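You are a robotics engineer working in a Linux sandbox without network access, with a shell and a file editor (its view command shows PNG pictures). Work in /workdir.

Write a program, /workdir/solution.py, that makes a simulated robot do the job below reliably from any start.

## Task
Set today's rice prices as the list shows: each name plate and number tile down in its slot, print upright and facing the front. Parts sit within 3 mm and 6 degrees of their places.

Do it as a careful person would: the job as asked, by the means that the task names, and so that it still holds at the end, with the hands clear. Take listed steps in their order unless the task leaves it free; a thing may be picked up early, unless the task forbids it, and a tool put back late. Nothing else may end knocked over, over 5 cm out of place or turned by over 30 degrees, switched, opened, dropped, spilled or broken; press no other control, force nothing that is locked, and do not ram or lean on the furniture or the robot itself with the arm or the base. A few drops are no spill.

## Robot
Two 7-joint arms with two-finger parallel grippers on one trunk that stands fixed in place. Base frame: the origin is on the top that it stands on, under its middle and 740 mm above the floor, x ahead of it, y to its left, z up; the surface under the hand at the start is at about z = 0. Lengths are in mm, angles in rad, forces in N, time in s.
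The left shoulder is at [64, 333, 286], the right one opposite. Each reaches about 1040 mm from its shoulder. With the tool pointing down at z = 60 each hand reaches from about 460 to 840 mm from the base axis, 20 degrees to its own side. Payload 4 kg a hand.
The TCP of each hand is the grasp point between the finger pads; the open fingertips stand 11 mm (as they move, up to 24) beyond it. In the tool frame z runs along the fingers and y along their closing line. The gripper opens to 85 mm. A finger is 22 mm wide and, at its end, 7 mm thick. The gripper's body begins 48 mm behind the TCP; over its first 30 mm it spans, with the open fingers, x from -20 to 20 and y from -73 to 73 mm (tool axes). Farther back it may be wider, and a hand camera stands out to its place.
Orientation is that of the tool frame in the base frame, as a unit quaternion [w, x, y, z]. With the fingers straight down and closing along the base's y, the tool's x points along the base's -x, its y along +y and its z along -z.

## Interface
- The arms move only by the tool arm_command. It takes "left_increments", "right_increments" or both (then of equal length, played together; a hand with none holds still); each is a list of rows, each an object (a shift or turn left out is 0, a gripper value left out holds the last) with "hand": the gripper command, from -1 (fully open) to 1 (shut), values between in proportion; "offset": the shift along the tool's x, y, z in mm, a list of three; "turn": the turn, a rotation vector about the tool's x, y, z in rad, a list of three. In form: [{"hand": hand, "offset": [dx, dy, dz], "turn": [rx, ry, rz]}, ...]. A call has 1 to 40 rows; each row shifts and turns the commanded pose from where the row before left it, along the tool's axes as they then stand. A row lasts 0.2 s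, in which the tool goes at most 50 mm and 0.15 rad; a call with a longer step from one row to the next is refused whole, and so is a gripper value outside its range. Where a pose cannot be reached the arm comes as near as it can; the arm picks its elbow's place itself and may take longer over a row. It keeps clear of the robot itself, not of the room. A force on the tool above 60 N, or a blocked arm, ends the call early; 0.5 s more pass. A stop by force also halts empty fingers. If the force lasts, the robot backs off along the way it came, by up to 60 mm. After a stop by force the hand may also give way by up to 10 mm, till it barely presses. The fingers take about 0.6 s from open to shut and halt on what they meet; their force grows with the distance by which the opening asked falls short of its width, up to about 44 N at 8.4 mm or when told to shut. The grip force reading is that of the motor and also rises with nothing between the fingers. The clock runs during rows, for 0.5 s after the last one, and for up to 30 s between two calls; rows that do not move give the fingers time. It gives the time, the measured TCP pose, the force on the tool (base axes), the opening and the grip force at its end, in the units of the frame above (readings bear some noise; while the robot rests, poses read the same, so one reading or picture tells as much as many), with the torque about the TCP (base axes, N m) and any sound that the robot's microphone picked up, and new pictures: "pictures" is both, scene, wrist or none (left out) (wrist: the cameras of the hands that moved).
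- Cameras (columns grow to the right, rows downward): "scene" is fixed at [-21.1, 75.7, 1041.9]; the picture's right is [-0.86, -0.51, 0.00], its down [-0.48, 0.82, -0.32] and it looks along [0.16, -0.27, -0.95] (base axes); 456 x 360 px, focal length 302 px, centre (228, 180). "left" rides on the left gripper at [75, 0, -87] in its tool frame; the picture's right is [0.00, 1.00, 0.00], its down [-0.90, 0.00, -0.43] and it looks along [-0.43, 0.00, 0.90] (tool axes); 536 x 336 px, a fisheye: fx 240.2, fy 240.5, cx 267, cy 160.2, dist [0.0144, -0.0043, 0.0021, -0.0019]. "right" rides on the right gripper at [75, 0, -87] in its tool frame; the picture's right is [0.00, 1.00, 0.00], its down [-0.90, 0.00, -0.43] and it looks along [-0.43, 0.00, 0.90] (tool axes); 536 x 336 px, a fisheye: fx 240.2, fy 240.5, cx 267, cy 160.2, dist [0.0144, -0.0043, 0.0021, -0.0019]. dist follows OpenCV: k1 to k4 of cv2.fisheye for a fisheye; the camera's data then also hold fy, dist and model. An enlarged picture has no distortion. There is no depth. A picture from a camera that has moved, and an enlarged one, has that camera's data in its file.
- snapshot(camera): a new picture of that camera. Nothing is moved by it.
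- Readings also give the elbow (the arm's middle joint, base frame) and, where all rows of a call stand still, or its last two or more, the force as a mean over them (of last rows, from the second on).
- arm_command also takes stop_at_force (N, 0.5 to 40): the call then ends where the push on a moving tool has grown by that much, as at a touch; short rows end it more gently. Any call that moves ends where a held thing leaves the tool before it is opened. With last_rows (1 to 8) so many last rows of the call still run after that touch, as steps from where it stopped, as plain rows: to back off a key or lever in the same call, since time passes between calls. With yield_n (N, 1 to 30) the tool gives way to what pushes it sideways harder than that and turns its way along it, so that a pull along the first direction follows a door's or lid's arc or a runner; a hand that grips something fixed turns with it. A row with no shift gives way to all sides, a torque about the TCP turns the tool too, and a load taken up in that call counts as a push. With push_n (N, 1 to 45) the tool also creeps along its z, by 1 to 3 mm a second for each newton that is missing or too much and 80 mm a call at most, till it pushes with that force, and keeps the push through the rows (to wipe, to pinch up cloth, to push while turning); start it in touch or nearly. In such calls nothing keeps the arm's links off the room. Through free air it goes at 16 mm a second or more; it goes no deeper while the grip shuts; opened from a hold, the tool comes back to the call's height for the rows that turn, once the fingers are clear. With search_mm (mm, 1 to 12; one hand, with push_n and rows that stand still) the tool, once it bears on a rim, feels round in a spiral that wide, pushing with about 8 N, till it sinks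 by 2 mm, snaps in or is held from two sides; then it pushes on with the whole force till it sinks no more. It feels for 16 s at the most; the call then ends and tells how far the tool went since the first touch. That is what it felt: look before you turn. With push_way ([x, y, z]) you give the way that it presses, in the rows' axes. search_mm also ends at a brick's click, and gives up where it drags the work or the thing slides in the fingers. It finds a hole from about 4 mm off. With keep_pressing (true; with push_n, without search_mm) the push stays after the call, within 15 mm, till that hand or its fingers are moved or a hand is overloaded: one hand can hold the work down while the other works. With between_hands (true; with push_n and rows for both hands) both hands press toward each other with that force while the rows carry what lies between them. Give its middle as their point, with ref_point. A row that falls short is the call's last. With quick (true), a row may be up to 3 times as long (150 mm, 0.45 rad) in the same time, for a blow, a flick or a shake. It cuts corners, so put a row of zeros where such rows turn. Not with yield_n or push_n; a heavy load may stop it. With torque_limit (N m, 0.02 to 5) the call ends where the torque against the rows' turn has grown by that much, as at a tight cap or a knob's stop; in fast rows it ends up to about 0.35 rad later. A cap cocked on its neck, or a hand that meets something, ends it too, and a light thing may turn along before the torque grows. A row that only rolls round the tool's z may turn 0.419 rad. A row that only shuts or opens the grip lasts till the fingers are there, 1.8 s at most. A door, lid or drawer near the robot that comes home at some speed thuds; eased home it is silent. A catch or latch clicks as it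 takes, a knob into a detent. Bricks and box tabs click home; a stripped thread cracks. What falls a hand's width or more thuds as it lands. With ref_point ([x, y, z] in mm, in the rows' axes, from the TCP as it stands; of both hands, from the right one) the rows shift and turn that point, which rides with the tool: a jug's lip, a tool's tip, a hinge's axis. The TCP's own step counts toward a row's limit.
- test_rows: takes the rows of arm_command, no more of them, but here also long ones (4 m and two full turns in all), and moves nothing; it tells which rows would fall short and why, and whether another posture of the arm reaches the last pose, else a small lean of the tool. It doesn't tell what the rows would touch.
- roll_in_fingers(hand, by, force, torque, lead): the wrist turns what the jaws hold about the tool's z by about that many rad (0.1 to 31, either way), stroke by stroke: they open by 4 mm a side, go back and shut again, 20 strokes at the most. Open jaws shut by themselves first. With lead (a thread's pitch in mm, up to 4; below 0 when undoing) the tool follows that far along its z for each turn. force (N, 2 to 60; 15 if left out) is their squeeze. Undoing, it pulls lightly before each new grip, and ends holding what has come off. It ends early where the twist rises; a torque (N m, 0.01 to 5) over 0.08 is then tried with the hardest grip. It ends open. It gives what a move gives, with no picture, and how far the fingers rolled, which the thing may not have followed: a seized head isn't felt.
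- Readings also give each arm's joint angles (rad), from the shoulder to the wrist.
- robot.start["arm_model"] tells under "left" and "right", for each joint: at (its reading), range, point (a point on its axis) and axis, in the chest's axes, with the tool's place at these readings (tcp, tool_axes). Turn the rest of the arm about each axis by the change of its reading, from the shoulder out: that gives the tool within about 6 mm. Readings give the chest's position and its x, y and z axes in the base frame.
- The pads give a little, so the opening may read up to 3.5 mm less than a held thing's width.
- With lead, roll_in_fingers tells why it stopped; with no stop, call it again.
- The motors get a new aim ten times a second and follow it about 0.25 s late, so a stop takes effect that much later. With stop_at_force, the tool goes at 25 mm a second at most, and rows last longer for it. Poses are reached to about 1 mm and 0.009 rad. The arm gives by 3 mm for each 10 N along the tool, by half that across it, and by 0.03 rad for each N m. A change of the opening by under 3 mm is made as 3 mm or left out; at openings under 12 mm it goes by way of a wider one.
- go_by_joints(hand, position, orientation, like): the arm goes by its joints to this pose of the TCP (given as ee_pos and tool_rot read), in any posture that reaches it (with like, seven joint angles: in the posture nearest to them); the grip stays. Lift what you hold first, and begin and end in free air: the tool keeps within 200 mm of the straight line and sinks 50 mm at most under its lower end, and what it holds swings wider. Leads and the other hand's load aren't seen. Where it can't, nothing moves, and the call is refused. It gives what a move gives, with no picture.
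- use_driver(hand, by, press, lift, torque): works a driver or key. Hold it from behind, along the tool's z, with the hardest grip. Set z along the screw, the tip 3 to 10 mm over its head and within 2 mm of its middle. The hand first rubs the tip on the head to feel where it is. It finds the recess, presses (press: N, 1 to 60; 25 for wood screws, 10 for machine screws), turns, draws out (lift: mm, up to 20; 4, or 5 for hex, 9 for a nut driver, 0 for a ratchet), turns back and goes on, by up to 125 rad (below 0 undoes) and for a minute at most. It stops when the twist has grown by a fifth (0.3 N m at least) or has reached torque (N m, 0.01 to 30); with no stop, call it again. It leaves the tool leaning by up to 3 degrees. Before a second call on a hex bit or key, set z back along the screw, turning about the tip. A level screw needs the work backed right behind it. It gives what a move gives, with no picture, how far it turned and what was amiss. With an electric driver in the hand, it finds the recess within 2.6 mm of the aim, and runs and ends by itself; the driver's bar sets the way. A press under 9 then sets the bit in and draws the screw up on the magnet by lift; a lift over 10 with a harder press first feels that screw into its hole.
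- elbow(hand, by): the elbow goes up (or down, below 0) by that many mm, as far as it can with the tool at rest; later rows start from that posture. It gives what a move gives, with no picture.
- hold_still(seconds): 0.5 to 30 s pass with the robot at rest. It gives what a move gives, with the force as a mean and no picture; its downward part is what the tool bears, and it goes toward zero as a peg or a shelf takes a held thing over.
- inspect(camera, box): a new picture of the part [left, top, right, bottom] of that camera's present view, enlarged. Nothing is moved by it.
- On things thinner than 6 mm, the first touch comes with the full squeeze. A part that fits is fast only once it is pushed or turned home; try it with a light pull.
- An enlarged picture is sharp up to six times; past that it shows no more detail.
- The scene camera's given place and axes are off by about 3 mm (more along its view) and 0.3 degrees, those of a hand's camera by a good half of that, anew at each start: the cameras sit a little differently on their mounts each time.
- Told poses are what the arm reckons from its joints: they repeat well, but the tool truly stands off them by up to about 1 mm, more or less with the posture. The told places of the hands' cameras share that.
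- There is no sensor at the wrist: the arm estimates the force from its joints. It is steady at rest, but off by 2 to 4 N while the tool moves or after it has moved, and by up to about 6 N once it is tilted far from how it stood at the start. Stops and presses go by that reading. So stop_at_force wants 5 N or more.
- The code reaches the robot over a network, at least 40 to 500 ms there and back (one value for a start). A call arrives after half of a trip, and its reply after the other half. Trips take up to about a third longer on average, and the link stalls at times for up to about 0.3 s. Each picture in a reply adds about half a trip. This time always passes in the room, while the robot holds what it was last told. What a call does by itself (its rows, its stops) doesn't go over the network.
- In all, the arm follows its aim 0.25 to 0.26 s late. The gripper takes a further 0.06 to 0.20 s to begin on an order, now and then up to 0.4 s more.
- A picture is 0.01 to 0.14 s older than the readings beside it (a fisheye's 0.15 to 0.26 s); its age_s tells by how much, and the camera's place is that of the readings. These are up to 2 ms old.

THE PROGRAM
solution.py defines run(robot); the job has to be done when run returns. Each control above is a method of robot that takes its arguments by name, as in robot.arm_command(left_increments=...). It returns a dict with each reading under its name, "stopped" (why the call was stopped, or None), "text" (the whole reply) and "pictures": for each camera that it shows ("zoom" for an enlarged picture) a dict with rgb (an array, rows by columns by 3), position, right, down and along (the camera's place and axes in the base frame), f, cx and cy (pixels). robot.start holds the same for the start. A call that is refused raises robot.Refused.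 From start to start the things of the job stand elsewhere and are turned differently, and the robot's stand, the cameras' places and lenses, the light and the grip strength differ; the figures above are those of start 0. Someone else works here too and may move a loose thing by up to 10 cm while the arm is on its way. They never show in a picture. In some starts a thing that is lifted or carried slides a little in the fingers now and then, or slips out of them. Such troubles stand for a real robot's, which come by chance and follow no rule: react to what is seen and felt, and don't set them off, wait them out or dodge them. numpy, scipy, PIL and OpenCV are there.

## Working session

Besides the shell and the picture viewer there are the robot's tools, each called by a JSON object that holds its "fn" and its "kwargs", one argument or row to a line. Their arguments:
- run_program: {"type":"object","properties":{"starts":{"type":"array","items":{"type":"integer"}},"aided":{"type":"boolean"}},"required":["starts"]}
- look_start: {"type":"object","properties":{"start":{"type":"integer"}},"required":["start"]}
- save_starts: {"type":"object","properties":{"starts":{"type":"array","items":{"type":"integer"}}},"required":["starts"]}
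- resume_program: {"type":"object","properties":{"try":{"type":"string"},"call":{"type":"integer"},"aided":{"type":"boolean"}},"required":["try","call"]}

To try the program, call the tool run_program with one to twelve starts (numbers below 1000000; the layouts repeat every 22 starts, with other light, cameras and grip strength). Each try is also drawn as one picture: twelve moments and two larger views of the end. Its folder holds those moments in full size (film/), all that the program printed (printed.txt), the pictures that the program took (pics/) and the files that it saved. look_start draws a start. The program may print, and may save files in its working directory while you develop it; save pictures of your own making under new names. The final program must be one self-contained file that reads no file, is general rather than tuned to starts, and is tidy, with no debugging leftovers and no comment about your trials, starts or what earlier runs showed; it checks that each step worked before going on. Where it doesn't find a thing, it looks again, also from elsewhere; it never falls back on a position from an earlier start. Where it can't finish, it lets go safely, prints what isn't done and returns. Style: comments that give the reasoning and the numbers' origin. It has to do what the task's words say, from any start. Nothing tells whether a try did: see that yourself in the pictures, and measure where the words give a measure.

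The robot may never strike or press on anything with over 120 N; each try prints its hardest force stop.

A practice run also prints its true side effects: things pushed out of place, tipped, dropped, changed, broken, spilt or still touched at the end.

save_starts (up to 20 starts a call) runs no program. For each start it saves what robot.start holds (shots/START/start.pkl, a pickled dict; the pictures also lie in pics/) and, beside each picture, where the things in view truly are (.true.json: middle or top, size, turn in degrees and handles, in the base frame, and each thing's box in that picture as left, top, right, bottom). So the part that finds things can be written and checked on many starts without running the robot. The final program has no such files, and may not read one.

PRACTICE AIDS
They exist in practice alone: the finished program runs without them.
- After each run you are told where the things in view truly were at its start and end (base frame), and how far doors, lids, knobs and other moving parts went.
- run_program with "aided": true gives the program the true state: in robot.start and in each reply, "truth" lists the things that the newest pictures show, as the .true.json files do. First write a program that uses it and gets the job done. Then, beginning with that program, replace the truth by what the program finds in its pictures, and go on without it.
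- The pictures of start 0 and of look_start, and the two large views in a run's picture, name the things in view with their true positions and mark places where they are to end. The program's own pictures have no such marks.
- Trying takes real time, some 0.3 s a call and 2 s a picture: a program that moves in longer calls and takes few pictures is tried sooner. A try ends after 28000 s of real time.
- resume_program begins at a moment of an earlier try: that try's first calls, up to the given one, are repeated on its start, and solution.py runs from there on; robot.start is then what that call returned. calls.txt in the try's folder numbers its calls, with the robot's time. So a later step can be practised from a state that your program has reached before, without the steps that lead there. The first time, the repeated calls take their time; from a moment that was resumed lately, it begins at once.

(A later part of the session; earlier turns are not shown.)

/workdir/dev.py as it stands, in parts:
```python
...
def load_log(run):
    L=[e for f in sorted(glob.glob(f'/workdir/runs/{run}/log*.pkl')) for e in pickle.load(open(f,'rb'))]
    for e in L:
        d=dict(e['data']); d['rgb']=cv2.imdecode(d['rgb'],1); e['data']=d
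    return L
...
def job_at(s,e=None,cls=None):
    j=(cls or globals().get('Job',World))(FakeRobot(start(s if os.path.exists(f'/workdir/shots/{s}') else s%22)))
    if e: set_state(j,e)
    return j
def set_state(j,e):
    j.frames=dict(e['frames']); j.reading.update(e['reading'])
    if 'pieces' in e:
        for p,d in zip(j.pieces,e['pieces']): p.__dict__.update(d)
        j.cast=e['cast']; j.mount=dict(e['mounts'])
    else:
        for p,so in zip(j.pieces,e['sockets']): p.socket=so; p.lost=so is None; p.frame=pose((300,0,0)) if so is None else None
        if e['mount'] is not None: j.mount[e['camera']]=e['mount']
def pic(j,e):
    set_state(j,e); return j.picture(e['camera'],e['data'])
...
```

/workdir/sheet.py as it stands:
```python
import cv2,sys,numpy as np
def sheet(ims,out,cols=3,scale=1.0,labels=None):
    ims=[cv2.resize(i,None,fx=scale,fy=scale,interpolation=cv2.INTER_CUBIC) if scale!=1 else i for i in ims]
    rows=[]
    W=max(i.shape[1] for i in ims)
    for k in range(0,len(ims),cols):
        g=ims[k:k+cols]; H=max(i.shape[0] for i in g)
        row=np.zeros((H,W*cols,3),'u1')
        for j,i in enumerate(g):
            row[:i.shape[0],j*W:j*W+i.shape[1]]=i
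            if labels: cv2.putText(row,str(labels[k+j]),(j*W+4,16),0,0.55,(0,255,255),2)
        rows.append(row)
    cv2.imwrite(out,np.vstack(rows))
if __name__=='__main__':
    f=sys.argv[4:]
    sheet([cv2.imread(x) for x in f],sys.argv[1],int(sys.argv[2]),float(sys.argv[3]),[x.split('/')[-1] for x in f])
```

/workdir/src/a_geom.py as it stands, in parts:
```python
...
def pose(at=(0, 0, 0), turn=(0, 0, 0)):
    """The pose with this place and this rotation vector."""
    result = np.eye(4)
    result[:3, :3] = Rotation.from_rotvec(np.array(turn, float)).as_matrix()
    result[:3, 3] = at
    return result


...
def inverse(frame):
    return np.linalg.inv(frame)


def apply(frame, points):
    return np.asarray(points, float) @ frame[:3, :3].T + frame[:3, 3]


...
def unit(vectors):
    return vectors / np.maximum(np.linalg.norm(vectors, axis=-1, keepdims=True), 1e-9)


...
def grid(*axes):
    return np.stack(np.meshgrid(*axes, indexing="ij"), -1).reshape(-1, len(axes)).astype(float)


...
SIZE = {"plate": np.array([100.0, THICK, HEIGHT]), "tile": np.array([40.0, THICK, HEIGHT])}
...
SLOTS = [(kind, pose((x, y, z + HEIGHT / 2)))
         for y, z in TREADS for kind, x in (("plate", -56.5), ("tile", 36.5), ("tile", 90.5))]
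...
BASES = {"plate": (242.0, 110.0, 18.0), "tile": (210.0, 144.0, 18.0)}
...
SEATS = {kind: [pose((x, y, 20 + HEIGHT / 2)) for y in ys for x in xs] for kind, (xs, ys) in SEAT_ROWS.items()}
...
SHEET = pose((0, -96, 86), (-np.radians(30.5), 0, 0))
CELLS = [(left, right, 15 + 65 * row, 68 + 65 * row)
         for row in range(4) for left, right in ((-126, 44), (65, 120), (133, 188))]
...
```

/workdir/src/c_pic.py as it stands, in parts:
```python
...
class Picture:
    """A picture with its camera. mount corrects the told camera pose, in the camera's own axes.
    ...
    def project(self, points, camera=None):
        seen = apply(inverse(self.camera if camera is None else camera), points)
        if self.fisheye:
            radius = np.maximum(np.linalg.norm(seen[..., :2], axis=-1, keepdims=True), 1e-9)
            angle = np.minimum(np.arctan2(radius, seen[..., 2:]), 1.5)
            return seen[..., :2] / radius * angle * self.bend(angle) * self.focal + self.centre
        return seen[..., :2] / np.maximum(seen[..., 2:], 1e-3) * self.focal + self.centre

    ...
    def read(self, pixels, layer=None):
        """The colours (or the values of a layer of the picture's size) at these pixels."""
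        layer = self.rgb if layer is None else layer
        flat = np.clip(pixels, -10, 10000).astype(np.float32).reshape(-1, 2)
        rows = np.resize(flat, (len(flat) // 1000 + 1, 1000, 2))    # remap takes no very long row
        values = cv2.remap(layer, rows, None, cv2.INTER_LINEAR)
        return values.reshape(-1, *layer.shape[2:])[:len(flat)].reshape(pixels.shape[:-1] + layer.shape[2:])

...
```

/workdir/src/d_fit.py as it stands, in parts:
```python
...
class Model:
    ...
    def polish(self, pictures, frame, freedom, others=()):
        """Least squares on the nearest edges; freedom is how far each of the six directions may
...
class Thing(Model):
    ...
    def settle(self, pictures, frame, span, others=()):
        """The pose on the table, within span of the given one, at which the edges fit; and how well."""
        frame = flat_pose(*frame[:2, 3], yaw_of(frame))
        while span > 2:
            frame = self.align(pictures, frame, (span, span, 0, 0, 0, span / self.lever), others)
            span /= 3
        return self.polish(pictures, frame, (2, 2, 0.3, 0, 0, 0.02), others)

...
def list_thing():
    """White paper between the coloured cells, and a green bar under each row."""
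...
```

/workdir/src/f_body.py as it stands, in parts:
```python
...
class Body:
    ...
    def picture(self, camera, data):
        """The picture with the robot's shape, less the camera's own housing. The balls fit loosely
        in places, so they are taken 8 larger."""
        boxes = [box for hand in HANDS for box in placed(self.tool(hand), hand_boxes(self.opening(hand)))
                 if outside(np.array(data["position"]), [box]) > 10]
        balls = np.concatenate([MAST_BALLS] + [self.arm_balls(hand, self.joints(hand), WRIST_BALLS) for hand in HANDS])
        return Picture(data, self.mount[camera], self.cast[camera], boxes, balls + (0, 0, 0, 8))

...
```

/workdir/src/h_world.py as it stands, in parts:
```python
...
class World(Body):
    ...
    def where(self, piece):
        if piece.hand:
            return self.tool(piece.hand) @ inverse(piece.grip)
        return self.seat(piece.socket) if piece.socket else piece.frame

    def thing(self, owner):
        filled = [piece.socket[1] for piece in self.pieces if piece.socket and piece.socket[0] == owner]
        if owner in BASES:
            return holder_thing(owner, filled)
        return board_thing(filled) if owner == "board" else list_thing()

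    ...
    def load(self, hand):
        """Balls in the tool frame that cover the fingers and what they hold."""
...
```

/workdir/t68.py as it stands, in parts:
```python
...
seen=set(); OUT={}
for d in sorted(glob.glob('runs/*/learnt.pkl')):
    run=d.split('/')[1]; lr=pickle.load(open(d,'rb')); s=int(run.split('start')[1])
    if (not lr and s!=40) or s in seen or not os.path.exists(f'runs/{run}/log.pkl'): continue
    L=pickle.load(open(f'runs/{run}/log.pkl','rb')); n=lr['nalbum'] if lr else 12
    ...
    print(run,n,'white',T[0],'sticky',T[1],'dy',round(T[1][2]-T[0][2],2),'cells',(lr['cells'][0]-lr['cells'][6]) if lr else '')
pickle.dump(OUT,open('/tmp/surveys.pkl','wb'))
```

```bash
cd /workdir && cat src/h_world.py; sed -n 190,326p src/j_survey.py
```

```text
# ---------------------------------------------------------------------------- what stands where
AIM = pose(turn=(-np.radians(12), 0, 0))    # the fingers fill a picture's lower part, so a target belongs above its middle


class Piece:
    """A plate or tile. It is in a socket, or in a hand, or else at frame: exactly, or if lost, roughly."""

    def __init__(self, kind, socket):
        self.kind, self.home, self.socket = kind, socket, socket
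        self.hand = self.grip = self.frame = None
        self.lost = self.shaky = False               # shaky: the grip has to be measured
        self.against = np.array([0.0, 99, 99, 99])   # the evidence against each of the FLIPS
        self.tone = self.density = None
        self.failed = []                             # tool poses in which it could not be taken

    def __str__(self):
        return f"{self.kind} from seat {self.home[1] + 1}"

    def rest(self, frame, socket=None, lost=False):
        self.frame, self.socket, self.lost = frame, socket, lost
        self.hand, self.grip, self.shaky = None, None, False

    def doubt(self, frame, grip):
        """It could not be taken in this pose with this grip, so it has to be looked at again."""
        self.failed.append(frame @ grip)
        if self.hand:
            self.shaky = True
        else:
            self.rest(frame, lost=True)

    def likely_flips(self):
        """Those that no more than five rows of print speak against, beyond the best."""
        return [flip for flip, against in zip(FLIPS, self.against) if against <= self.against.min() + 5]

    def learn(self, against):
        """Add evidence on the print, and turn the piece's frame to the best of the FLIPS."""
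        best = (self.against + against).argmin()
        self.against = (self.against + against)[np.arange(4) ^ best]    # the half turns combine like bits
        if self.hand:
            self.grip = FLIPS[best] @ self.grip
        else:
            self.frame = self.frame @ FLIPS[best]


class World(Body):
    """The places of all things, and how the arms get about among them."""

    def __init__(self, robot):
        super().__init__(robot)
        self.frames, self.chance = {}, np.random.default_rng(0)
        self.pieces = [Piece(kind, socket) for socket, (kind, _) in SOCKETS.items() if socket[0] != "board"]
        self.parked, self.blocked = set(), {hand: [] for hand in HANDS}

    def call(self, control, **arguments):
        """Every reply is checked for a piece that has left the fingers, which then close in on nothing."""
        reply = super().call(control, **arguments)
        for piece in self.pieces:
            if piece.hand and "left the tool" in (reply["stopped"] or ""):
                super().call("hold_still", seconds=1.0)
                piece.shaky = True
            if piece.hand and not self.holds(piece.hand, piece.kind, piece.grip):
                piece.rest(self.where(piece), lost=True)
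                raise Slip("it slipped out of the fingers")
            if piece.hand and "left the tool" in (reply["stopped"] or ""):
                raise Slip("it slid in the fingers")
        return reply

    def holds(self, hand, kind, grip):
        return -4 < self.opening(hand) - pinched(kind, grip) < 4    # the pads give by up to 3.5

    def seat(self, socket):
        return self.frames[socket[0]] @ SOCKETS[socket][1]

    def where(self, piece):
        if piece.hand:
            return self.tool(piece.hand) @ inverse(piece.grip)
        return self.seat(piece.socket) if piece.socket else piece.frame

    def thing(self, owner):
        filled = [piece.socket[1] for piece in self.pieces if piece.socket and piece.socket[0] == owner]
        if owner in BASES:
            return holder_thing(owner, filled)
        return board_thing(filled) if owner == "board" else list_thing()

    def others(self, but):
        """The pieces whose places are known, but for this one or those that this owner has."""
        return [piece for piece in self.pieces if piece is not but and not piece.lost
                and (not piece.socket or piece.socket[0] in self.frames.keys() - {but})]

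    def boxes(self, but=None):
        bodies = [box for owner, frame in self.frames.items() if owner != but for box in placed(frame, BODIES[owner])]
        return bodies + [piece_box(self.where(piece), piece.kind) for piece in self.others(but)]

    def held(self, hand):
        return next((piece for piece in self.pieces if piece.hand == hand), None)

    def load(self, hand):
        """Balls in the tool frame that cover the fingers and what they hold."""
        balls, piece = finger_balls(self.opening(hand)), self.held(hand)
        if not piece:
            return balls
        half = SIZE[piece.kind] / 2 - 10
        middles = grid(np.linspace(-half[0], half[0], int(half[0] / 10) + 1), [0], (-half[2], half[2]))
        return np.r_[balls, np.c_[apply(inverse(piece.grip), middles), np.full(len(middles), 14)]]

    def bounds(self):
        """The corners of the space to work in. Walls may stand beyond the table, so the arms stay
        near where they began and near the things, and go no farther ahead than the list."""
        ys = [self.arms[hand].shoulder[1] + side * 170 for hand in HANDS for side in (1, -1)]
        ys += [self.robot.start[f"{hand}_ee_pos"][1] + side * 120 for hand in HANDS for side in (1, -1)]
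        ys += [self.frames[kind][1, 3] + side * 340 for kind in BASES if kind in self.frames for side in (1, -1)]
        ys += [piece.frame[1, 3] + side * 110 for piece in self.pieces if piece.frame is not None for side in (1, -1)]
        return np.array([(-300, min(ys)), (self.frames["list"][0, 3] + 100 if "list" in self.frames else 700, max(ys))])

    def room(self, hand, other_joints=None, close=False):
        """The room that this arm has, with the other arm where it is or in the given posture. close
        leaves out the other hand, which the caller checks by its exact shape."""
        other = other_hand(hand)
        balls = self.arm_balls(other, self.joints(other) if other_joints is None else other_joints,
                               WRIST_BALLS if close else np.r_[HAND_BALLS, self.load(other)])
        boxes = self.boxes(but=self.held(hand) or self.held(other))
        if "list" not in self.frames:    # the list, 345 high, may then be anywhere ahead
            boxes.append(block(pose((700, 0, 0)), (960, 3000, 345)))
        return Room(self.arms[hand], boxes, np.r_[balls, MAST_BALLS], self.bounds(), self.blocked[hand])

    def travel(self, hand, joints):
        """Go to a posture by a free way. An arm that meets something notes the place and goes back."""
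        self.parked.discard(hand)
        for before, node in itertools.pairwise(self.room(hand).way(self.joints(hand), joints, self.load(hand))):
            stopped = self.swing(hand, node)
            if stopped:
                self.blocked[hand].append(self.joints(hand))
                self.swing(hand, before)
                raise Trouble(f"the {hand} arm was {stopped}")
        self.call("hold_still", seconds=0.5)    # a picture may be 0.26 s older than its readings

    def best_posture(self, hand, choices, room):
        """Of the choices (cost, tool pose), the posture that is free, easy and near, as (cost, posture)."""
        arm, best = self.arms[hand], (np.inf, None)
        for cost, tool in sorted(choices, key=lambda choice: choice[0]):
            joints = arm.postures(tool) if cost < best[0] else []
            if len(joints):
                free = room.clearance(joints, self.load(hand))
                costs = cost + arm.strain(joints) + 0.3 * np.abs(joints - self.joints(hand)).max(1)
                costs += np.where(free > 25, 30 / np.maximum(free, 25), np.inf)
                if costs.min() < best[0]:
                    best = (costs.min(), joints[costs.argmin()])
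        return best

    def park_posture(self, hand):
        """High up and out to the arm's own side, where the other arm never has to go."""
        if hand in self.parked:
            return self.joints(hand)
        at = self.arms[hand].shoulder + (250, 280 if hand == "left" else -280, 130)
        at[1] = np.clip(at[1], *(self.bounds()[:, 1] + (130, -130)))
        choices = [(back / 40, pose(at - (back, 0, 0), (0, 0, roll)) @ pose(turn=(0, np.pi, 0)))
                   for back in (0, 80) for roll in np.arange(8) * np.pi / 4]
        room = Room(self.arms[hand], self.boxes(but=self.held(hand)), MAST_BALLS, self.bounds(), self.blocked[hand])
        joints = self.best_posture(hand, choices, room)[1]
        return self.joints(hand) if joints is None else joints

    def park(self, hand):
        if hand not in self.parked:
            self.travel(hand, self.park_posture(hand))
            self.parked.add(hand)

    def go(self, hand, joints):
        """Travel with the other arm parked. If this arm is in that one's way, it makes room first."""
        try:
            self.park(other_hand(hand))
        except NoWay:
            self.park(hand)
            self.park(other_hand(hand))
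        self.travel(hand, joints)

    def planning_room(self, hand):
        return self.room(hand, self.park_posture(other_hand(hand)))

    def camera_poses(self, hand, target, way, distance, rolls):
        """Tool poses from which the camera looks at the target along way; rolls are the bearings of the
        picture's right, in degrees."""
        rights = [direction(roll, 0) for roll in rolls]
        rights = [unit(right - (right @ way) * way) for right in rights if abs(right @ way) < 0.9]
        return [pose_of_axes(target - distance * way, right, np.cross(way, right), way) @ AIM @ inverse(self.eye[hand])
                for right in rights]

    def views(self, target, distance, ways, hands=HANDS, rolls=range(0, 360, 45), apart=20):
        """Bring a camera to look at the target, again and again, and yield its hand each time. ways are
        (cost, direction); each view is so many degrees apart from those before it."""
        while True:
            options = []
            for hand in hands:
                choices = [(cost, tool) for cost, way in ways
                           for tool in self.camera_poses(hand, target, way, distance, rolls)]
                cost, joints = self.best_posture(hand, choices, self.planning_room(hand))
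                options.append((cost + (hand in self.parked), hand, joints))
            _, hand, joints = min(options, key=lambda option: option[0])
            if joints is None:
                return
            used = unit(target - (self.arms[hand].tool_at(joints) @ self.eye[hand])[:3, 3])
            ways = [(cost, way) for cost, way in ways if way @ used < np.cos(np.radians(apart))]
            try:
                self.go(hand, joints)
            except NoWay:
                continue
            yield hand


    def clues(self, piece, pictures, scenery=None):
        return [Clue(picture, *(scenery or self.scenery(piece)), piece.density) for picture in pictures]

    def changes(self, piece, pictures):
        """Clues to what is new since the overview, from those of the pictures that were taken from the same place."""
        old, new = sum(self.first_scenery[0], []), sum(self.scenery(piece)[0], [])
        apart = cdist(*[[middle[:3, 3] for middle, _ in boxes] for boxes in (old, new)]) > 5
        moved = [*itertools.compress(old, apart.all(1)), *itertools.compress(new, apart.all(0))]
        return [change_clue(clue, before, moved) for clue, before in zip(self.clues(piece, pictures), self.overview)
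                if close_to(clue.picture.told, before.told, 5, 0.02)]

    def look_round(self):
        """The overview anew. A holder may have been moved meanwhile; from this far, 8 mm is still in doubt."""
        for hand in sorted(HANDS, key=lambda hand: hand in self.parked):
            with contextlib.suppress(NoWay):
                self.travel(hand, self.lookouts[hand])
        pictures = [self.snapshot(camera) for camera in CAMERAS]
        for kind in BASES:
            frame, sure = self.thing(kind).find(pictures[1:], self.frames[kind], (130, 130), 45, self.boxes(but=kind))
            if sure > PLAIN and not close_to(frame, self.frames[kind], 8, 0.06):
                self.frames[kind] = frame
        return pictures

    def leads(self, piece):
        """Places at which a lost piece may be: where it rested, where the overview has changed, below where
        it slipped, and where its colour shows from above. It may fly and bounce some 300 far, rarely more."""
        last, (low, high) = piece.frame[:3, 3], self.bounds()
        places = grid(np.arange(0, high[0], 7), np.arange(low[1] - 150, high[1] + 150, 7), np.arange(4, 140, 7))
        weights = 1 / (1 + (np.linalg.norm(places - last, axis=1) / 500) ** 2)

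        def once(place):
            weights[np.linalg.norm((places - place)[:, :2], axis=1) < 50] = 0
            return place

        if self.leeway(piece, piece.frame).min() < 7:
            yield once(last)
        before = np.maximum(agreement(self.clues(piece, self.overview, self.first_scenery), places), 0)
        pictures = self.look_round()
        scores = agreement(self.clues(piece, pictures), places) + agreement(self.changes(piece, pictures), places)
        for _ in range(3):
            yield from map(once, peaks(places, (scores - before) * weights, 1))
        yield last * (1, 1, 0.4)
        spots = grid((130, 400), np.linspace(low[1] + 170, high[1] - 170, 4))
        for added in self.from_above([last[:2], *sorted(spots, key=lambda spot: np.linalg.norm(spot - last[:2]))]):
            pictures += [added, self.snapshot("scene")]
            for some in (pictures, pictures[-2:]):
                scores = agreement(self.clues(piece, some), places)
                yield from map(once, peaks(places, (scores - before) * weights, 1))

    def fit(self, piece, clues, frame, freedom):
        """The pose near frame at which the piece's edges fit, and a mark from 0 to 1 for how well
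        its edges and its colour are seen there. Of several views, two have to show the colour."""
        model, pictures = piece_model(piece.kind), [clue.picture for clue in clues]
        for _ in range(2):
            frame, support = model.polish(pictures, frame, freedom, self.boxes(but=piece))
        covers = np.array([cover([clue], piece.kind, frame[None, :3, 3], frame[None, :3, :3], 4) for clue in clues])
        shares = np.sort(covers[:, 0, 0] / np.maximum(covers[:, 1, 0], SIZE[piece.kind][0] * THICK))
        return frame, support * np.sqrt(max(shares[-2:].min(), 0))

    def leeway(self, piece, frame):
        """How far points 2 under the piece's surface would lie from the table and from all other things."""
        core = shell(grown([piece_box(frame, piece.kind)], -2), 10)
        return np.minimum(core[:, 2], outside(core, self.boxes(but=piece)))

    def best_pose(self, piece, pictures, place):
        """The pose near place that fits these pictures best, and its mark."""
        clues, boxes = self.clues(piece, pictures), self.boxes(but=piece)

        def loose(guess):    # it cannot reach into things, nor hang in the air, unless level on something unknown
            frame, sure = self.fit(piece, clues, guess, (3, 3, 3, 0.1, 0.1, 0.1))
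            free = self.leeway(piece, frame)
            sunk, hanging = ramp((free < 0).mean(), 0.05, 0.4), free.min() > 7 and abs(frame[2, 1]) < 0.98
            return frame, sure * (1 - 0.6 * sunk - 0.4 * hanging)

        seats = [self.seat(socket) for socket, (kind, _) in SOCKETS.items() if kind == piece.kind]
        results = [self.fit(piece, clues, seat, (1.5, 1, 1, 0.01, 0.01, 0.01)) for seat in seats
                   if outside(seat[:3, 3], boxes) > 0 and gap(seat, pose(place))[0] < 130]
        places = place * (1, 1, 0) + grid(np.arange(-90, 91, 4), np.arange(-90, 91, 4), np.arange(3, 150, 4))
        for spot in peaks(places, agreement(clues, places), 3):
            results += map(loose, lying(clues, piece.kind, spot))
        found = surest([(pose(place), 0)] + results)
        # A shadow's edge may have been taken for the piece's own, so poses close by get their chance.
        for _ in range(3 if found[1] > FOUND / 2 else 0):
            shakes = self.chance.normal(size=(10, 6)) * (3, 3, 3, 0.05, 0.05, 0.05)
            found = surest([found] + [loose(nudged(found[0], shake)) for shake in shakes])
        return found

    def look_at(self, piece, place):
        """Look closely at a place from three sides. Returns the piece's best pose there, its mark, and the
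        pictures. A face that has 15 rows amiss whichever way round is hardly that of a piece."""
        boxes, above = self.boxes(but=piece), place + 12 * UP
        hiding = [box for box in boxes if outside(above, [box]) > 0]
        ways = [(2 * self.chance.random() + 8 * abs(way[2] + 0.88)
                 + 4 * any(crossing(box, above, -way) < np.inf for box in hiding), way) for way in WAYS]
        around = place + grid((-90, 90), (-90, 90), (-10, 30))
        pictures = [self.zoom(hand, around) for hand in first(3, self.views(place, 260, ways, apart=40))]
        if len(pictures) < 2:
            return None, 0, pictures
        frame, sure = self.best_pose(piece, pictures, place)
        amiss = sum(against_flips(picture, piece.kind, frame, boxes) for picture in pictures).min()
        return frame, sure * (0.6 if amiss > 15 else 1), pictures

    def search(self, piece):
        """Follow the leads till the piece is found. A doubtful find has to wait for a few more leads."""
        for hand in HANDS:
            self.set_opening(hand, WIDE)
        frame, sure, pictures = None, 0, []
        for count, place in enumerate(self.leads(piece)):
            frame, sure, pictures = surest([(frame, sure, pictures), self.look_at(piece, place)])
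            if sure > max(0.48 - 0.05 * count, FOUND):
                break
        if sure < FAINT:
            raise Hopeless("it is lost and not to be seen")
        corners = shell([piece_box(frame, piece.kind)], 100)
        if corners[:, 2].max() < THICK + 3 and abs(frame[2, 1]) > 0.995:    # flat on the table, then exactly so
            x, y = unit(frame[:3, 0] * (1, 1, 0)), np.sign(frame[2, 1]) * UP
            frame = pose_of_axes((*frame[:2, 3], THICK / 2), x, y, np.cross(x, y))
        piece.rest(frame)
        self.read_print(piece, pictures)
        for socket, (kind, _) in SOCKETS.items():
            if kind == piece.kind and len(piece.likely_flips()) == 1 and is_seated(piece.frame, self.seat(socket)):
                piece.rest(None, socket)
                break

    def read_print(self, piece, pictures):
        """Which way round a loose piece is: from these pictures, or else from a look at each face."""
        piece.against = np.zeros(4)
        for picture in pictures:
            piece.learn(against_flips(picture, piece.kind, piece.frame, self.boxes(but=piece)))
        for normal in (piece.frame[:3, 1], -piece.frame[:3, 1]):
            if len(piece.likely_flips()) > 1 and abs(normal[2]) < 0.95:
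                ways = [(4 * (1 + way @ normal), way) for way in WAYS if way @ normal < -0.4]
                for hand in first(1, self.views(piece.frame[:3, 3], 230, ways)):
                    picture = self.zoom(hand, shell([piece_box(piece.frame, piece.kind)], 100))
                    piece.learn(against_flips(picture, piece.kind, piece.frame, self.boxes(but=piece)))
```

```bash
cd /workdir && cat > t73.py <<'E'
# collect survey pictures with poses
from dev import *
out=[]
for f in sorted(glob.glob('runs/*/learnt.pkl')):
    run=f.split('/')[1]; lr=pickle.load(open(f,'rb'))
    if not lr or 'nalbum' not in lr: print('skip',run); continue
    L=pickle.load(open(f'runs/{run}/log.pkl','rb')); n=lr['nalbum']
    if len(L)<=n: continue
    last=[e for ff in sorted(glob.glob(f'runs/{run}/log*.pkl')) for e in pickle.load(open(ff,'rb')) if e['stage']=='check']
    j=job_at(int(run.split('start')[1]))
    def dec(e): e=dict(e); d=dict(e['data']); d['rgb']=cv2.imdecode(d['rgb'],1); e['data']=d; return e
    try:
        ps=[pic(j,dec(L[i])) for i in (n-3,n-2,n-1)]
        set_state(j,L[n]); fr=dict(j.frames)
        s=list_thing(); F,_=s.settle([ps[0]],fr['list'],12); F,sup=s.polish([ps[0]],F,(3,3,3,.02,.01,.02)); fr['list']=F
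        tones_=[p.tone for p in j.pieces]
        ch=[]
        for e in last[:1]:
            p=pic(j,dec(e)); B,su=j.thing('board').settle([p],j.frames['board'],6); ch.append((p,B,[q.socket for q in j.pieces]))
        out.append((run,[p.__dict__ for p in ps],fr,tones_,lr['cells'],[(p.__dict__,B,so) for p,B,so in ch])); print(run,round(sup,2),len(ch))
    except Exception as ex: print(run,'ERR',repr(ex))
pickle.dump(out,open('surveys.pkl','wb'))
E
OMP_NUM_THREADS=1 python t73.py | tr '\n' ';'
```

```text
012_start1 0.85 1;Traceback (most recent call last):
  File "/workdir/t73.py", line 7, in <module>
    L=pickle.load(open(f'runs/{run}/log.pkl','rb')); n=lr['nalbum']
                  ~~~~^^^^^^^^^^^^^^^^^^^^^^^^^^^^
FileNotFoundError: [Errno 2] No such file or directory: 'runs/012_start2/log.pkl'
```

```bash
cd /workdir && sed -i "s/    if not lr or 'nalbum' not in lr:/    if not lr or 'nalbum' not in lr or not os.path.exists(f'runs\/{run}\/log.pkl'):/" t73.py && OMP_NUM_THREADS=1 python t73.py | tr '\n' ';'; ls -la surveys.pkl
```

```text
012_start1 0.85 1;skip 012_start2;014_start10 0.86 1;014_start11 0.85 1;014_start2 0.85 1;015_start12 0.85 1;015_start15 0.85 1;015_start16 0.86 1;016_start17 0.84 1;016_start18 0.83 1;016_start19 0.87 1;skip 016_start22;skip 016_start23;016_start24 0.86 1;016_start25 0.85 1;016_start26 0.87 1;016_start27 0.84 1;016_start28 0.88 1;016_start29 0.85 1;016_start30 0.86 1;020_start22 0.85 1;020_start23 0.86 1;020_start33 0.85 1;020_start34 0.83 1;022_start22 0.85 1;022_start34 0.83 1;022_start35 0.84 1;022_start36 0.82 1;022_start37 0.85 1;022_start38 0.9 1;028_start34 0.84 1;028_start37 0.85 1;028_start39 0.83 1;skip 028_start40;028_start41 0.85 1;028_start44 0.85 1;032_start40 0.85 1;032_start45 0.83 1;032_start46 0.79 1;032_start47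 0.83 1;032_start48 0.83 1;032_start49 0.86 1;032_start50 0.86 1;032_start51 0.84 1;032_start52 0.85 1;032_start53 0.87 1;032_start54 0.85 1;032_start55 0.84 1;-rw-r--r-- 1 agent agent 757122954 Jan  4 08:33 surveys.pkl
```

```bash
cd /workdir && cat > t74.py <<'E'
from dev import *
S=pickle.load(open('surveys.pkl','rb'))
def P(d):
    p=Picture.__new__(Picture); p.__dict__.update(d); return p
def lettering(picture, frame, left, right, bottom, top):
    def light(points):
        return picture.read(picture.project(apply(frame, points))).mean(-1)
    face = grid(np.arange(left + 4, right - 4, 0.5), [0], np.arange(bottom + 3, top - 3, 0.5))
    seen = light(face)
    contrast = np.abs(seen - np.median(np.r_[seen[:200], seen[-200:]]))
    ink = face[contrast >= np.percentile(contrast, 97) * 0.6]
    shape = light(ink.mean(0) + ink.std(0) * grid(np.linspace(-2, 2, 96), [0], np.linspace(-2, 2, 32)))
    shape = gaussian_filter(shape.reshape(96,32),BL).ravel()
    return unit(shape - shape.mean())
BL=float(sys.argv[1])
names={'plate':['WHITE','STICKY','RED','BROWN'],'tile':list('476283546')}
cn=['STICKY','7','2','BROWN','6','4','WHITE','5','4','RED','6','8']
rows=[]
for run,ps,fr,tn,cells,ch in S:
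    ps=[P(d) for d in ps]
    C=[lettering(ps[0],fr['list']@SHEET,*c) for c in CELLS]
    txt=run
    ims=[]
    for kind,p in zip(BASES,ps[1:]):
        h=SIZE[kind][0]/2
        A=[lettering(p,fr[kind]@s,-h,h,-15,28) for s in SEATS[kind]]; ims+=A
        M=np.array([[a@c if (SLOTS[i][0]==kind) else -1 for i,c in enumerate(C)] for a in A])
        ok=np.array([[n==c for c in cn] for n in names[kind]])
        right=np.where(ok,M,9).min(1); wrong=np.where(~ok,M,-9).max(1)
        face=[-unit(apply(inverse(fr[kind]@s),p.eye))[1] for s in SEATS[kind]]
        k=(right-wrong).argmin()
        txt+=f" | {kind} minright {right.min():.2f} maxwrong {wrong.max():.2f} margin {(right-wrong).min():.2f} ({names[kind][k]} f {face[k]:.2f})"
    print(txt); rows.append(np.hstack([a.reshape(96,32).T[::-1] for a in C[:3]+ims]))
cv2.imwrite('view/a.png',np.clip(128+np.vstack(rows)*3500,0,255).astype('u1'))
E
OMP_NUM_THREADS=1 python t74.py 0.7
```

```text
012_start1 | plate minright 0.85 maxwrong 0.64 margin 0.31 (BROWN f 0.57) | tile minright 0.23 maxwrong 0.86 margin 0.00 (6 f 0.36)
014_start10 | plate minright 0.18 maxwrong 0.49 margin -0.08 (RED f 0.56) | tile minright 0.23 maxwrong 0.90 margin -0.12 (5 f 0.61)
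014_start11 | plate minright 0.57 maxwrong 0.62 margin 0.15 (STICKY f 0.22) | tile minright 0.14 maxwrong 0.89 margin -0.01 (6 f 0.33)
014_start2 | plate minright 0.83 maxwrong 0.63 margin 0.29 (RED f 0.57) | tile minright 0.04 maxwrong 0.78 margin -0.40 (7 f 0.16)
015_start12 | plate minright 0.60 maxwrong 0.68 margin 0.16 (WHITE f 0.42) | tile minright 0.21 maxwrong 0.88 margin -0.01 (6 f 0.35)
015_start15 | plate minright 0.50 maxwrong 0.65 margin 0.13 (STICKY f 0.41) | tile minright 0.06 maxwrong 0.77 margin -0.49 (7 f 0.14)
015_start16 | plate minright 0.43 maxwrong 0.57 margin 0.01 (BROWN f 0.58) | tile minright 0.23 maxwrong 0.87 margin -0.03 (5 f 0.61)
016_start17 | plate minright 0.31 maxwrong 0.50 margin 0.14 (RED f 0.39) | tile minright 0.16 maxwrong 0.87 margin -0.06 (5 f 0.61)
016_start18 | plate minright 0.68 maxwrong 0.64 margin 0.09 (BROWN f 0.57) | tile minright 0.14 maxwrong 0.89 margin -0.02 (6 f 0.35)
016_start19 | plate minright 0.62 maxwrong 0.54 margin 0.15 (STICKY f 0.22) | tile minright 0.32 maxwrong 0.87 margin -0.09 (5 f 0.62)
016_start24 | plate minright 0.83 maxwrong 0.63 margin 0.31 (RED f 0.57) | tile minright 0.03 maxwrong 0.77 margin -0.46 (7 f 0.14)
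016_start25 | plate minright 0.66 maxwrong 0.66 margin 0.21 (RED f 0.57) | tile minright 0.22 maxwrong 0.89 margin -0.08 (5 f 0.62)
016_start26 | plate minright 0.40 maxwrong 0.62 margin 0.02 (STICKY f 0.43) | tile minright 0.06 maxwrong 0.74 margin -0.39 (7 f 0.15)
016_start27 | plate minright 0.36 maxwrong 0.50 margin 0.07 (BROWN f 0.58) | tile minright 0.19 maxwrong 0.89 margin -0.02 (6 f 0.35)
016_start28 | plate minright 0.61 maxwrong 0.60 margin 0.17 (RED f 0.57) | tile minright 0.17 maxwrong 0.87 margin 0.00 (6 f 0.36)
016_start29 | plate minright 0.31 maxwrong 0.50 margin -0.02 (BROWN f 0.57) | tile minright 0.03 maxwrong 0.78 margin -0.47 (7 f 0.14)
016_start30 | plate minright 0.37 maxwrong 0.53 margin 0.01 (BROWN f 0.57) | tile minright -0.06 maxwrong 0.53 margin -0.19 (7 f -0.09)
020_start22 | plate minright 0.39 maxwrong 0.50 margin 0.05 (BROWN f 0.57) | tile minright -0.35 maxwrong 0.55 margin -0.58 (8 f 0.09)
020_start23 | plate minright 0.74 maxwrong 0.66 margin 0.26 (RED f 0.57) | tile minright 0.24 maxwrong 0.88 margin -0.01 (6 f 0.35)
020_start33 | plate minright 0.58 maxwrong 0.58 margin 0.15 (STICKY f 0.22) | tile minright 0.20 maxwrong 0.87 margin -0.01 (6 f 0.36)
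020_start34 | plate minright 0.48 maxwrong 0.66 margin 0.07 (WHITE f 0.42) | tile minright 0.20 maxwrong 0.88 margin 0.00 (6 f 0.36)
022_start22 | plate minright 0.34 maxwrong 0.50 margin -0.02 (BROWN f 0.57) | tile minright -0.36 maxwrong 0.56 margin -0.59 (8 f 0.09)
022_start34 | plate minright 0.46 maxwrong 0.67 margin 0.06 (WHITE f 0.42) | tile minright 0.23 maxwrong 0.88 margin -0.00 (6 f 0.36)
022_start35 | plate minright 0.87 maxwrong 0.68 margin 0.26 (RED f 0.57) | tile minright 0.17 maxwrong 0.87 margin -0.12 (5 f 0.62)
022_start36 | plate minright 0.42 maxwrong 0.64 margin -0.03 (BROWN f 0.57) | tile minright 0.19 maxwrong 0.88 margin -0.01 (6 f 0.36)
022_start37 | plate minright 0.52 maxwrong 0.63 margin 0.12 (STICKY f 0.43) | tile minright 0.06 maxwrong 0.74 margin -0.45 (7 f 0.15)
022_start38 | plate minright -0.21 maxwrong 0.33 margin -0.44 (BROWN f 0.22) | tile minright -0.26 maxwrong 0.57 margin -0.51 (4 f 0.15)
028_start34 | plate minright 0.48 maxwrong 0.67 margin 0.08 (WHITE f 0.42) | tile minright 0.22 maxwrong 0.88 margin 0.00 (6 f 0.36)
028_start37 | plate minright 0.54 maxwrong 0.64 margin 0.13 (STICKY f 0.43) | tile minright 0.05 maxwrong 0.76 margin -0.45 (7 f 0.15)
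028_start39 | plate minright 0.66 maxwrong 0.54 margin 0.19 (STICKY f 0.23) | tile minright 0.19 maxwrong 0.87 margin -0.01 (6 f 0.36)
028_start41 | plate minright 0.46 maxwrong 0.55 margin 0.08 (RED f 0.40) | tile minright 0.26 maxwrong 0.88 margin -0.02 (6 f 0.36)
028_start44 | plate minright 0.35 maxwrong 0.61 margin 0.00 (BROWN f 0.57) | tile minright -0.21 maxwrong 0.54 margin -0.37 (8 f 0.09)
032_start40 | plate minright 0.77 maxwrong 0.70 margin 0.20 (RED f 0.58) | tile minright 0.14 maxwrong 0.90 margin -0.02 (6 f 0.36)
032_start45 | plate minright 0.73 maxwrong 0.71 margin 0.17 (RED f 0.57) | tile minright 0.22 maxwrong 0.90 margin -0.00 (6 f 0.36)
032_start46 | plate minright 0.85 maxwrong 0.69 margin 0.26 (BROWN f 0.58) | tile minright 0.05 maxwrong 0.73 margin -0.37 (7 f 0.16)
032_start47 | plate minright 0.79 maxwrong 0.67 margin 0.26 (RED f 0.57) | tile minright 0.26 maxwrong 0.90 margin -0.09 (5 f 0.61)
032_start48 | plate minright 0.47 maxwrong 0.64 margin 0.09 (STICKY f 0.42) | tile minright 0.05 maxwrong 0.79 margin -0.46 (7 f 0.15)
032_start49 | plate minright 0.77 maxwrong 0.57 margin 0.23 (BROWN f 0.57) | tile minright 0.18 maxwrong 0.89 margin -0.00 (6 f 0.36)
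032_start50 | plate minright 0.54 maxwrong 0.61 margin 0.13 (STICKY f 0.43) | tile minright 0.16 maxwrong 0.88 margin -0.01 (6 f 0.36)
032_start51 | plate minright 0.22 maxwrong 0.49 margin -0.01 (BROWN f 0.58) | tile minright -0.01 maxwrong 0.75 margin -0.46 (7 f 0.15)
032_start52 | plate minright 0.63 maxwrong 0.63 margin 0.20 (WHITE f 0.42) | tile minright -0.37 maxwrong 0.53 margin -0.53 (8 f 0.09)
032_start53 | plate minright 0.39 maxwrong 0.54 margin 0.04 (BROWN f 0.58) | tile minright 0.19 maxwrong 0.87 margin 0.01 (6 f 0.36)
032_start54 | plate minright 0.42 maxwrong 0.63 margin 0.09 (BROWN f 0.58) | tile minright 0.29 maxwrong 0.90 margin -0.00 (6 f 0.37)
032_start55 | plate minright 0.54 maxwrong 0.62 margin 0.14 (RED f 0.40) | tile minright 0.16 maxwrong 0.89 margin -0.01 (6 f 0.36)
```

View /workdir/view/a.png

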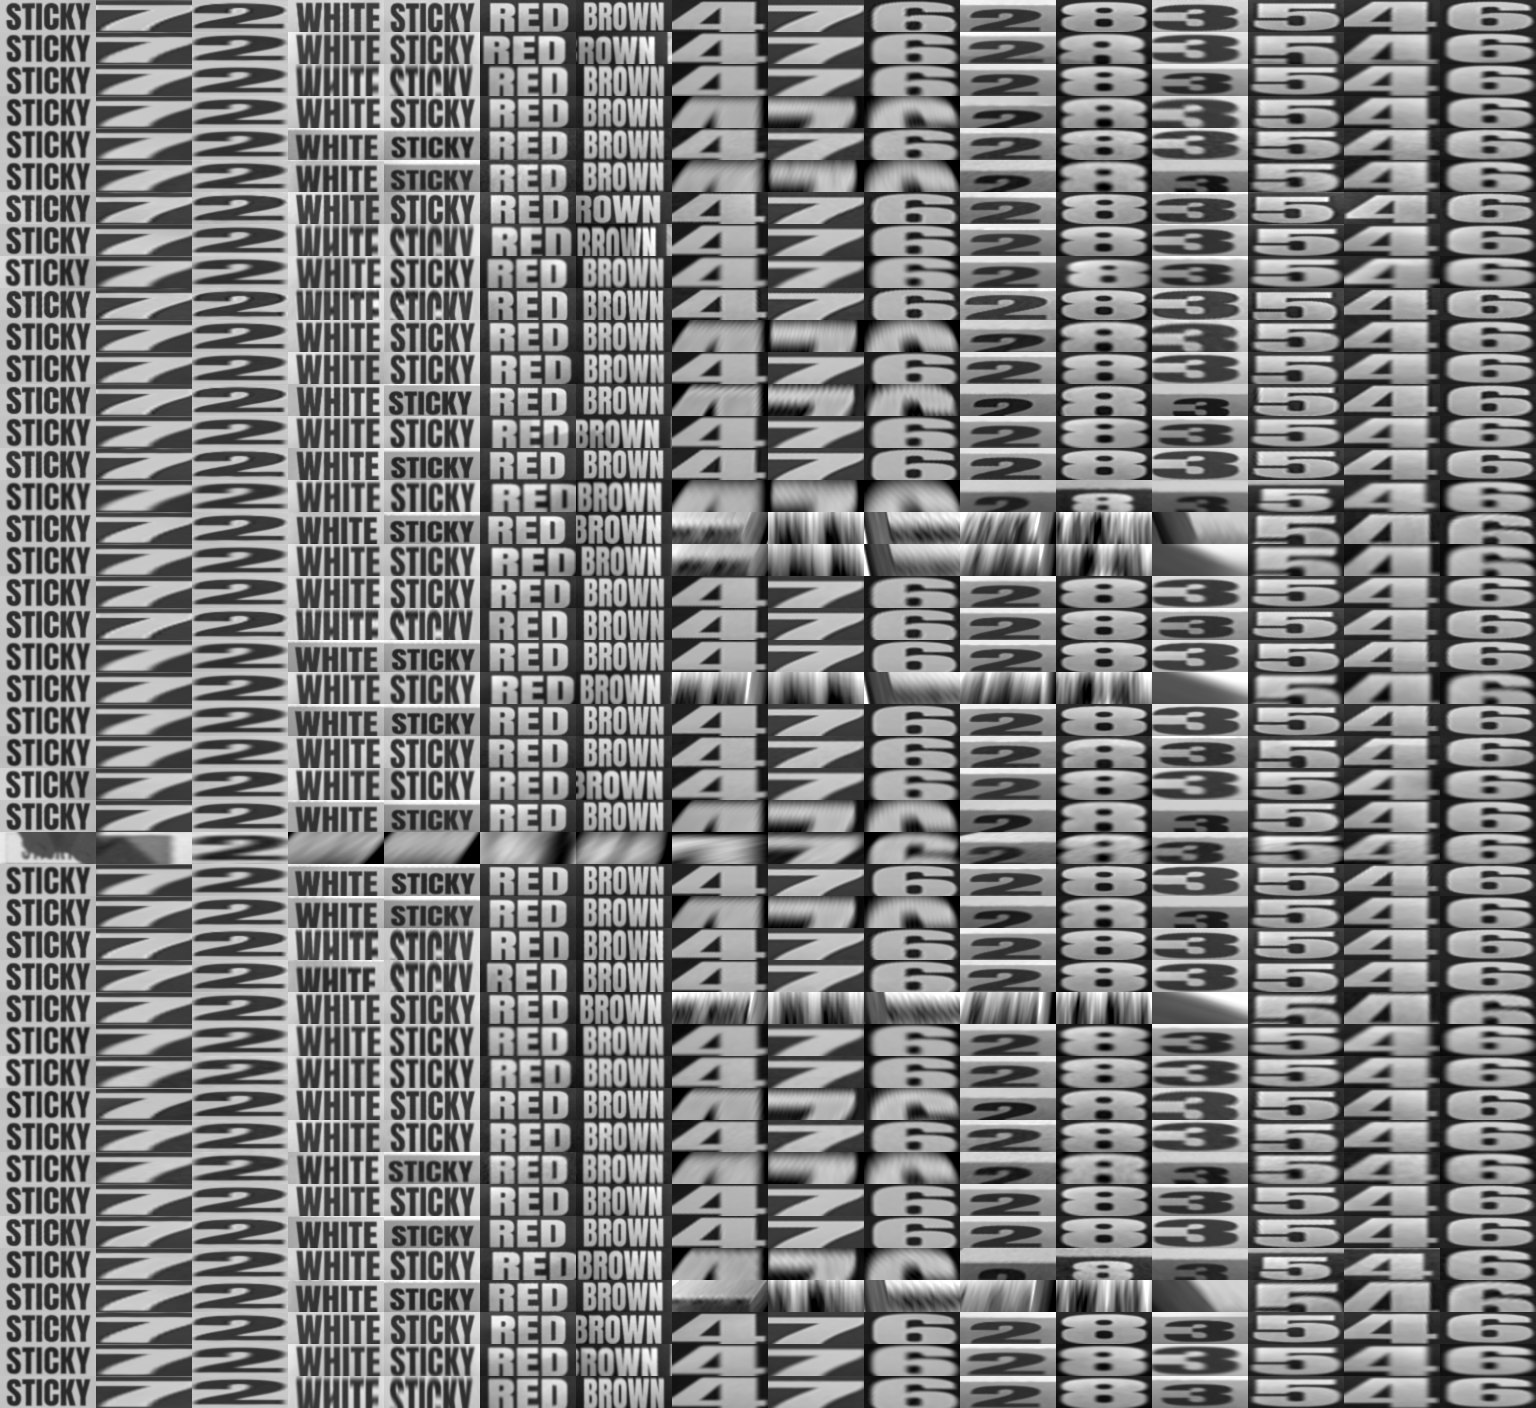

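```bash
cd /workdir && cat > t74.py <<'E'
from dev import *
S=pickle.load(open('surveys.pkl','rb'))
def P(d):
    p=Picture.__new__(Picture); p.__dict__.update(d); return p
def face_on(picture, frame, xs, zs):
    return picture.read(picture.project(apply(frame, grid(xs, [0], zs)))).mean(-1).reshape(len(xs), -1)
names={'plate':['WHITE','STICKY','RED','BROWN'],'tile':list('476283546')}
cn=['STICKY','7','2','BROWN','6','4','WHITE','5','4','RED','6','8']
for run,ps,fr,tn,cells,ch in [S[0],S[-11],S[-9]]:
    ps=[P(d) for d in ps]
    def bb(im,xs,zs):
        c=np.abs(im-np.median(np.r_[im[:3],im[-3:]])); m=c>np.percentile(c,97)*.6
        a=np.flatnonzero(m.sum(1)>3); b=np.flatnonzero(m.sum(0)>5); return np.array([xs[a[0]],xs[a[-1]],zs[b[0]],zs[b[-1]]])
    ims=[]
    for n,(l,r,b,t) in zip(cn,CELLS):
        xs,zs=np.arange(l+4,r-4,.25),np.arange(b+4,t-4,.25); im=face_on(ps[0],fr['list']@SHEET,xs,zs); B=bb(im,xs,zs); print(n,B-np.repeat(((l+r)/2,(b+t)/2),2),B[1]-B[0],B[3]-B[2])
    for kind,p in zip(BASES,ps[1:]):
        h=SIZE[kind][0]/2
        for n,s in zip(names[kind],SEATS[kind]):
            xs,zs=np.arange(4-h,h-4,.25),np.arange(-12,24,.25); im=face_on(p,fr[kind]@s@pose((0,-3.5,0)),xs,zs); B=bb(im,xs,zs); print('  ',n,B,B[1]-B[0],B[3]-B[2])
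E
OMP_NUM_THREADS=1 python t74.py | head -50
```

```text
STICKY [-53.25  54.   -19.    19.  ] 107.25 38.0
7 [ -9.5    9.5  -19.    19.25] 19.0 38.25
2 [-10.     9.75 -19.    19.5 ] 19.75 38.5
BROWN [-56.75  56.5  -19.25  19.  ] 113.25 38.25
6 [ -9.75  10.   -19.    19.  ] 19.75 38.0
4 [-10.75  10.   -19.    19.25] 20.75 38.25
WHITE [-49.5   49.25 -19.5   19.  ] 98.75 38.5
5 [-10.     9.75 -19.25  19.25] 19.75 38.5
4 [-11.    10.   -19.    19.25] 21.0 38.25
RED [-29.25  29.25 -19.75  18.75] 58.5 38.5
6 [ -9.75   9.75 -19.25  18.75] 19.5 38.0
8 [-10.25   9.25 -19.    19.  ] 19.5 38.0
   WHITE [-40.    39.25  -9.    21.5 ] 79.25 30.5
   STICKY [-39.75  39.25  -7.5   20.  ] 79.0 27.5
   RED [-24.   23.5  -9.   22. ] 47.5 31.0
   BROWN [-39.25  38.75  -6.5   19.5 ] 78.0 26.0
   4 [-9.    8.   -9.25 21.75] 17.0 31.0
   7 [-7.75  7.75 -9.25 21.5 ] 15.5 30.75
   6 [-7.75  8.25 -9.5  21.25] 16.0 30.75
   2 [-8.25  8.   -9.25 21.75] 16.25 31.0
   8 [-8.    7.5  -8.75 21.75] 15.5 30.5
   3 [-8.25  7.75 -9.5  21.5 ] 16.0 31.0
   5 [-8.25  7.5  -8.5  22.25] 15.75 30.75
   4 [-8.5   8.   -9.   21.75] 16.5 30.75
   6 [-7.75  8.   -9.25 21.25] 15.75 30.5
STICKY [-53.    53.25 -18.75  18.5 ] 106.25 37.25
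7 [ -9.75   9.5  -19.25  19.25] 19.25 38.5
2 [ -9.5    9.5  -18.75  18.75] 19.0 37.5
BROWN [-57.   56.5 -19.5  19. ] 113.5 38.5
6 [-10.    10.   -19.25  19.25] 20.0 38.5
4 [-10.75  10.25 -19.5   19.25] 21.0 38.75
WHITE [-49.   49.  -19.   18.5] 98.0 37.5
5 [-10.25   9.75 -19.25  19.25] 20.0 38.5
4 [-11.    10.25 -19.25  19.25] 21.25 38.5
RED [-29.75  29.5  -19.75  19.25] 59.25 39.0
6 [-10.    10.   -19.25  19.25] 20.0 38.5
8 [-10.25   9.5  -19.    19.25] 19.75 38.25
   WHITE [-39.75  39.    -9.    20.75] 78.75 29.75
   STICKY [-39.25  39.    -7.5   19.  ] 78.25 26.5
   RED [-24.    23.5   -8.75  22.  ] 47.5 30.75
   BROWN [-39.25  39.25  -6.75  19.5 ] 78.5 26.25
   4 [-9.    8.   -9.5  21.75] 17.0 31.25
   7 [-8.    7.75 -9.5  21.75] 15.75 31.25
   6 [ -7.75   8.5  -10.    21.5 ] 16.25 31.5
   2 [-8.    7.5  -9.25 21.  ] 15.5 30.25
   8 [-8.25  7.5  -8.25 22.  ] 15.75 30.25
   3 [-8.   7.5 -9.  21. ] 15.5 30.0
   5 [-8.    7.5  -8.25 22.25] 15.5 30.5
   4 [-8.5   8.   -8.5  22.25] 16.5 30.75
   6 [-7.75  8.   -8.5  22.25] 15.75 30.75
```

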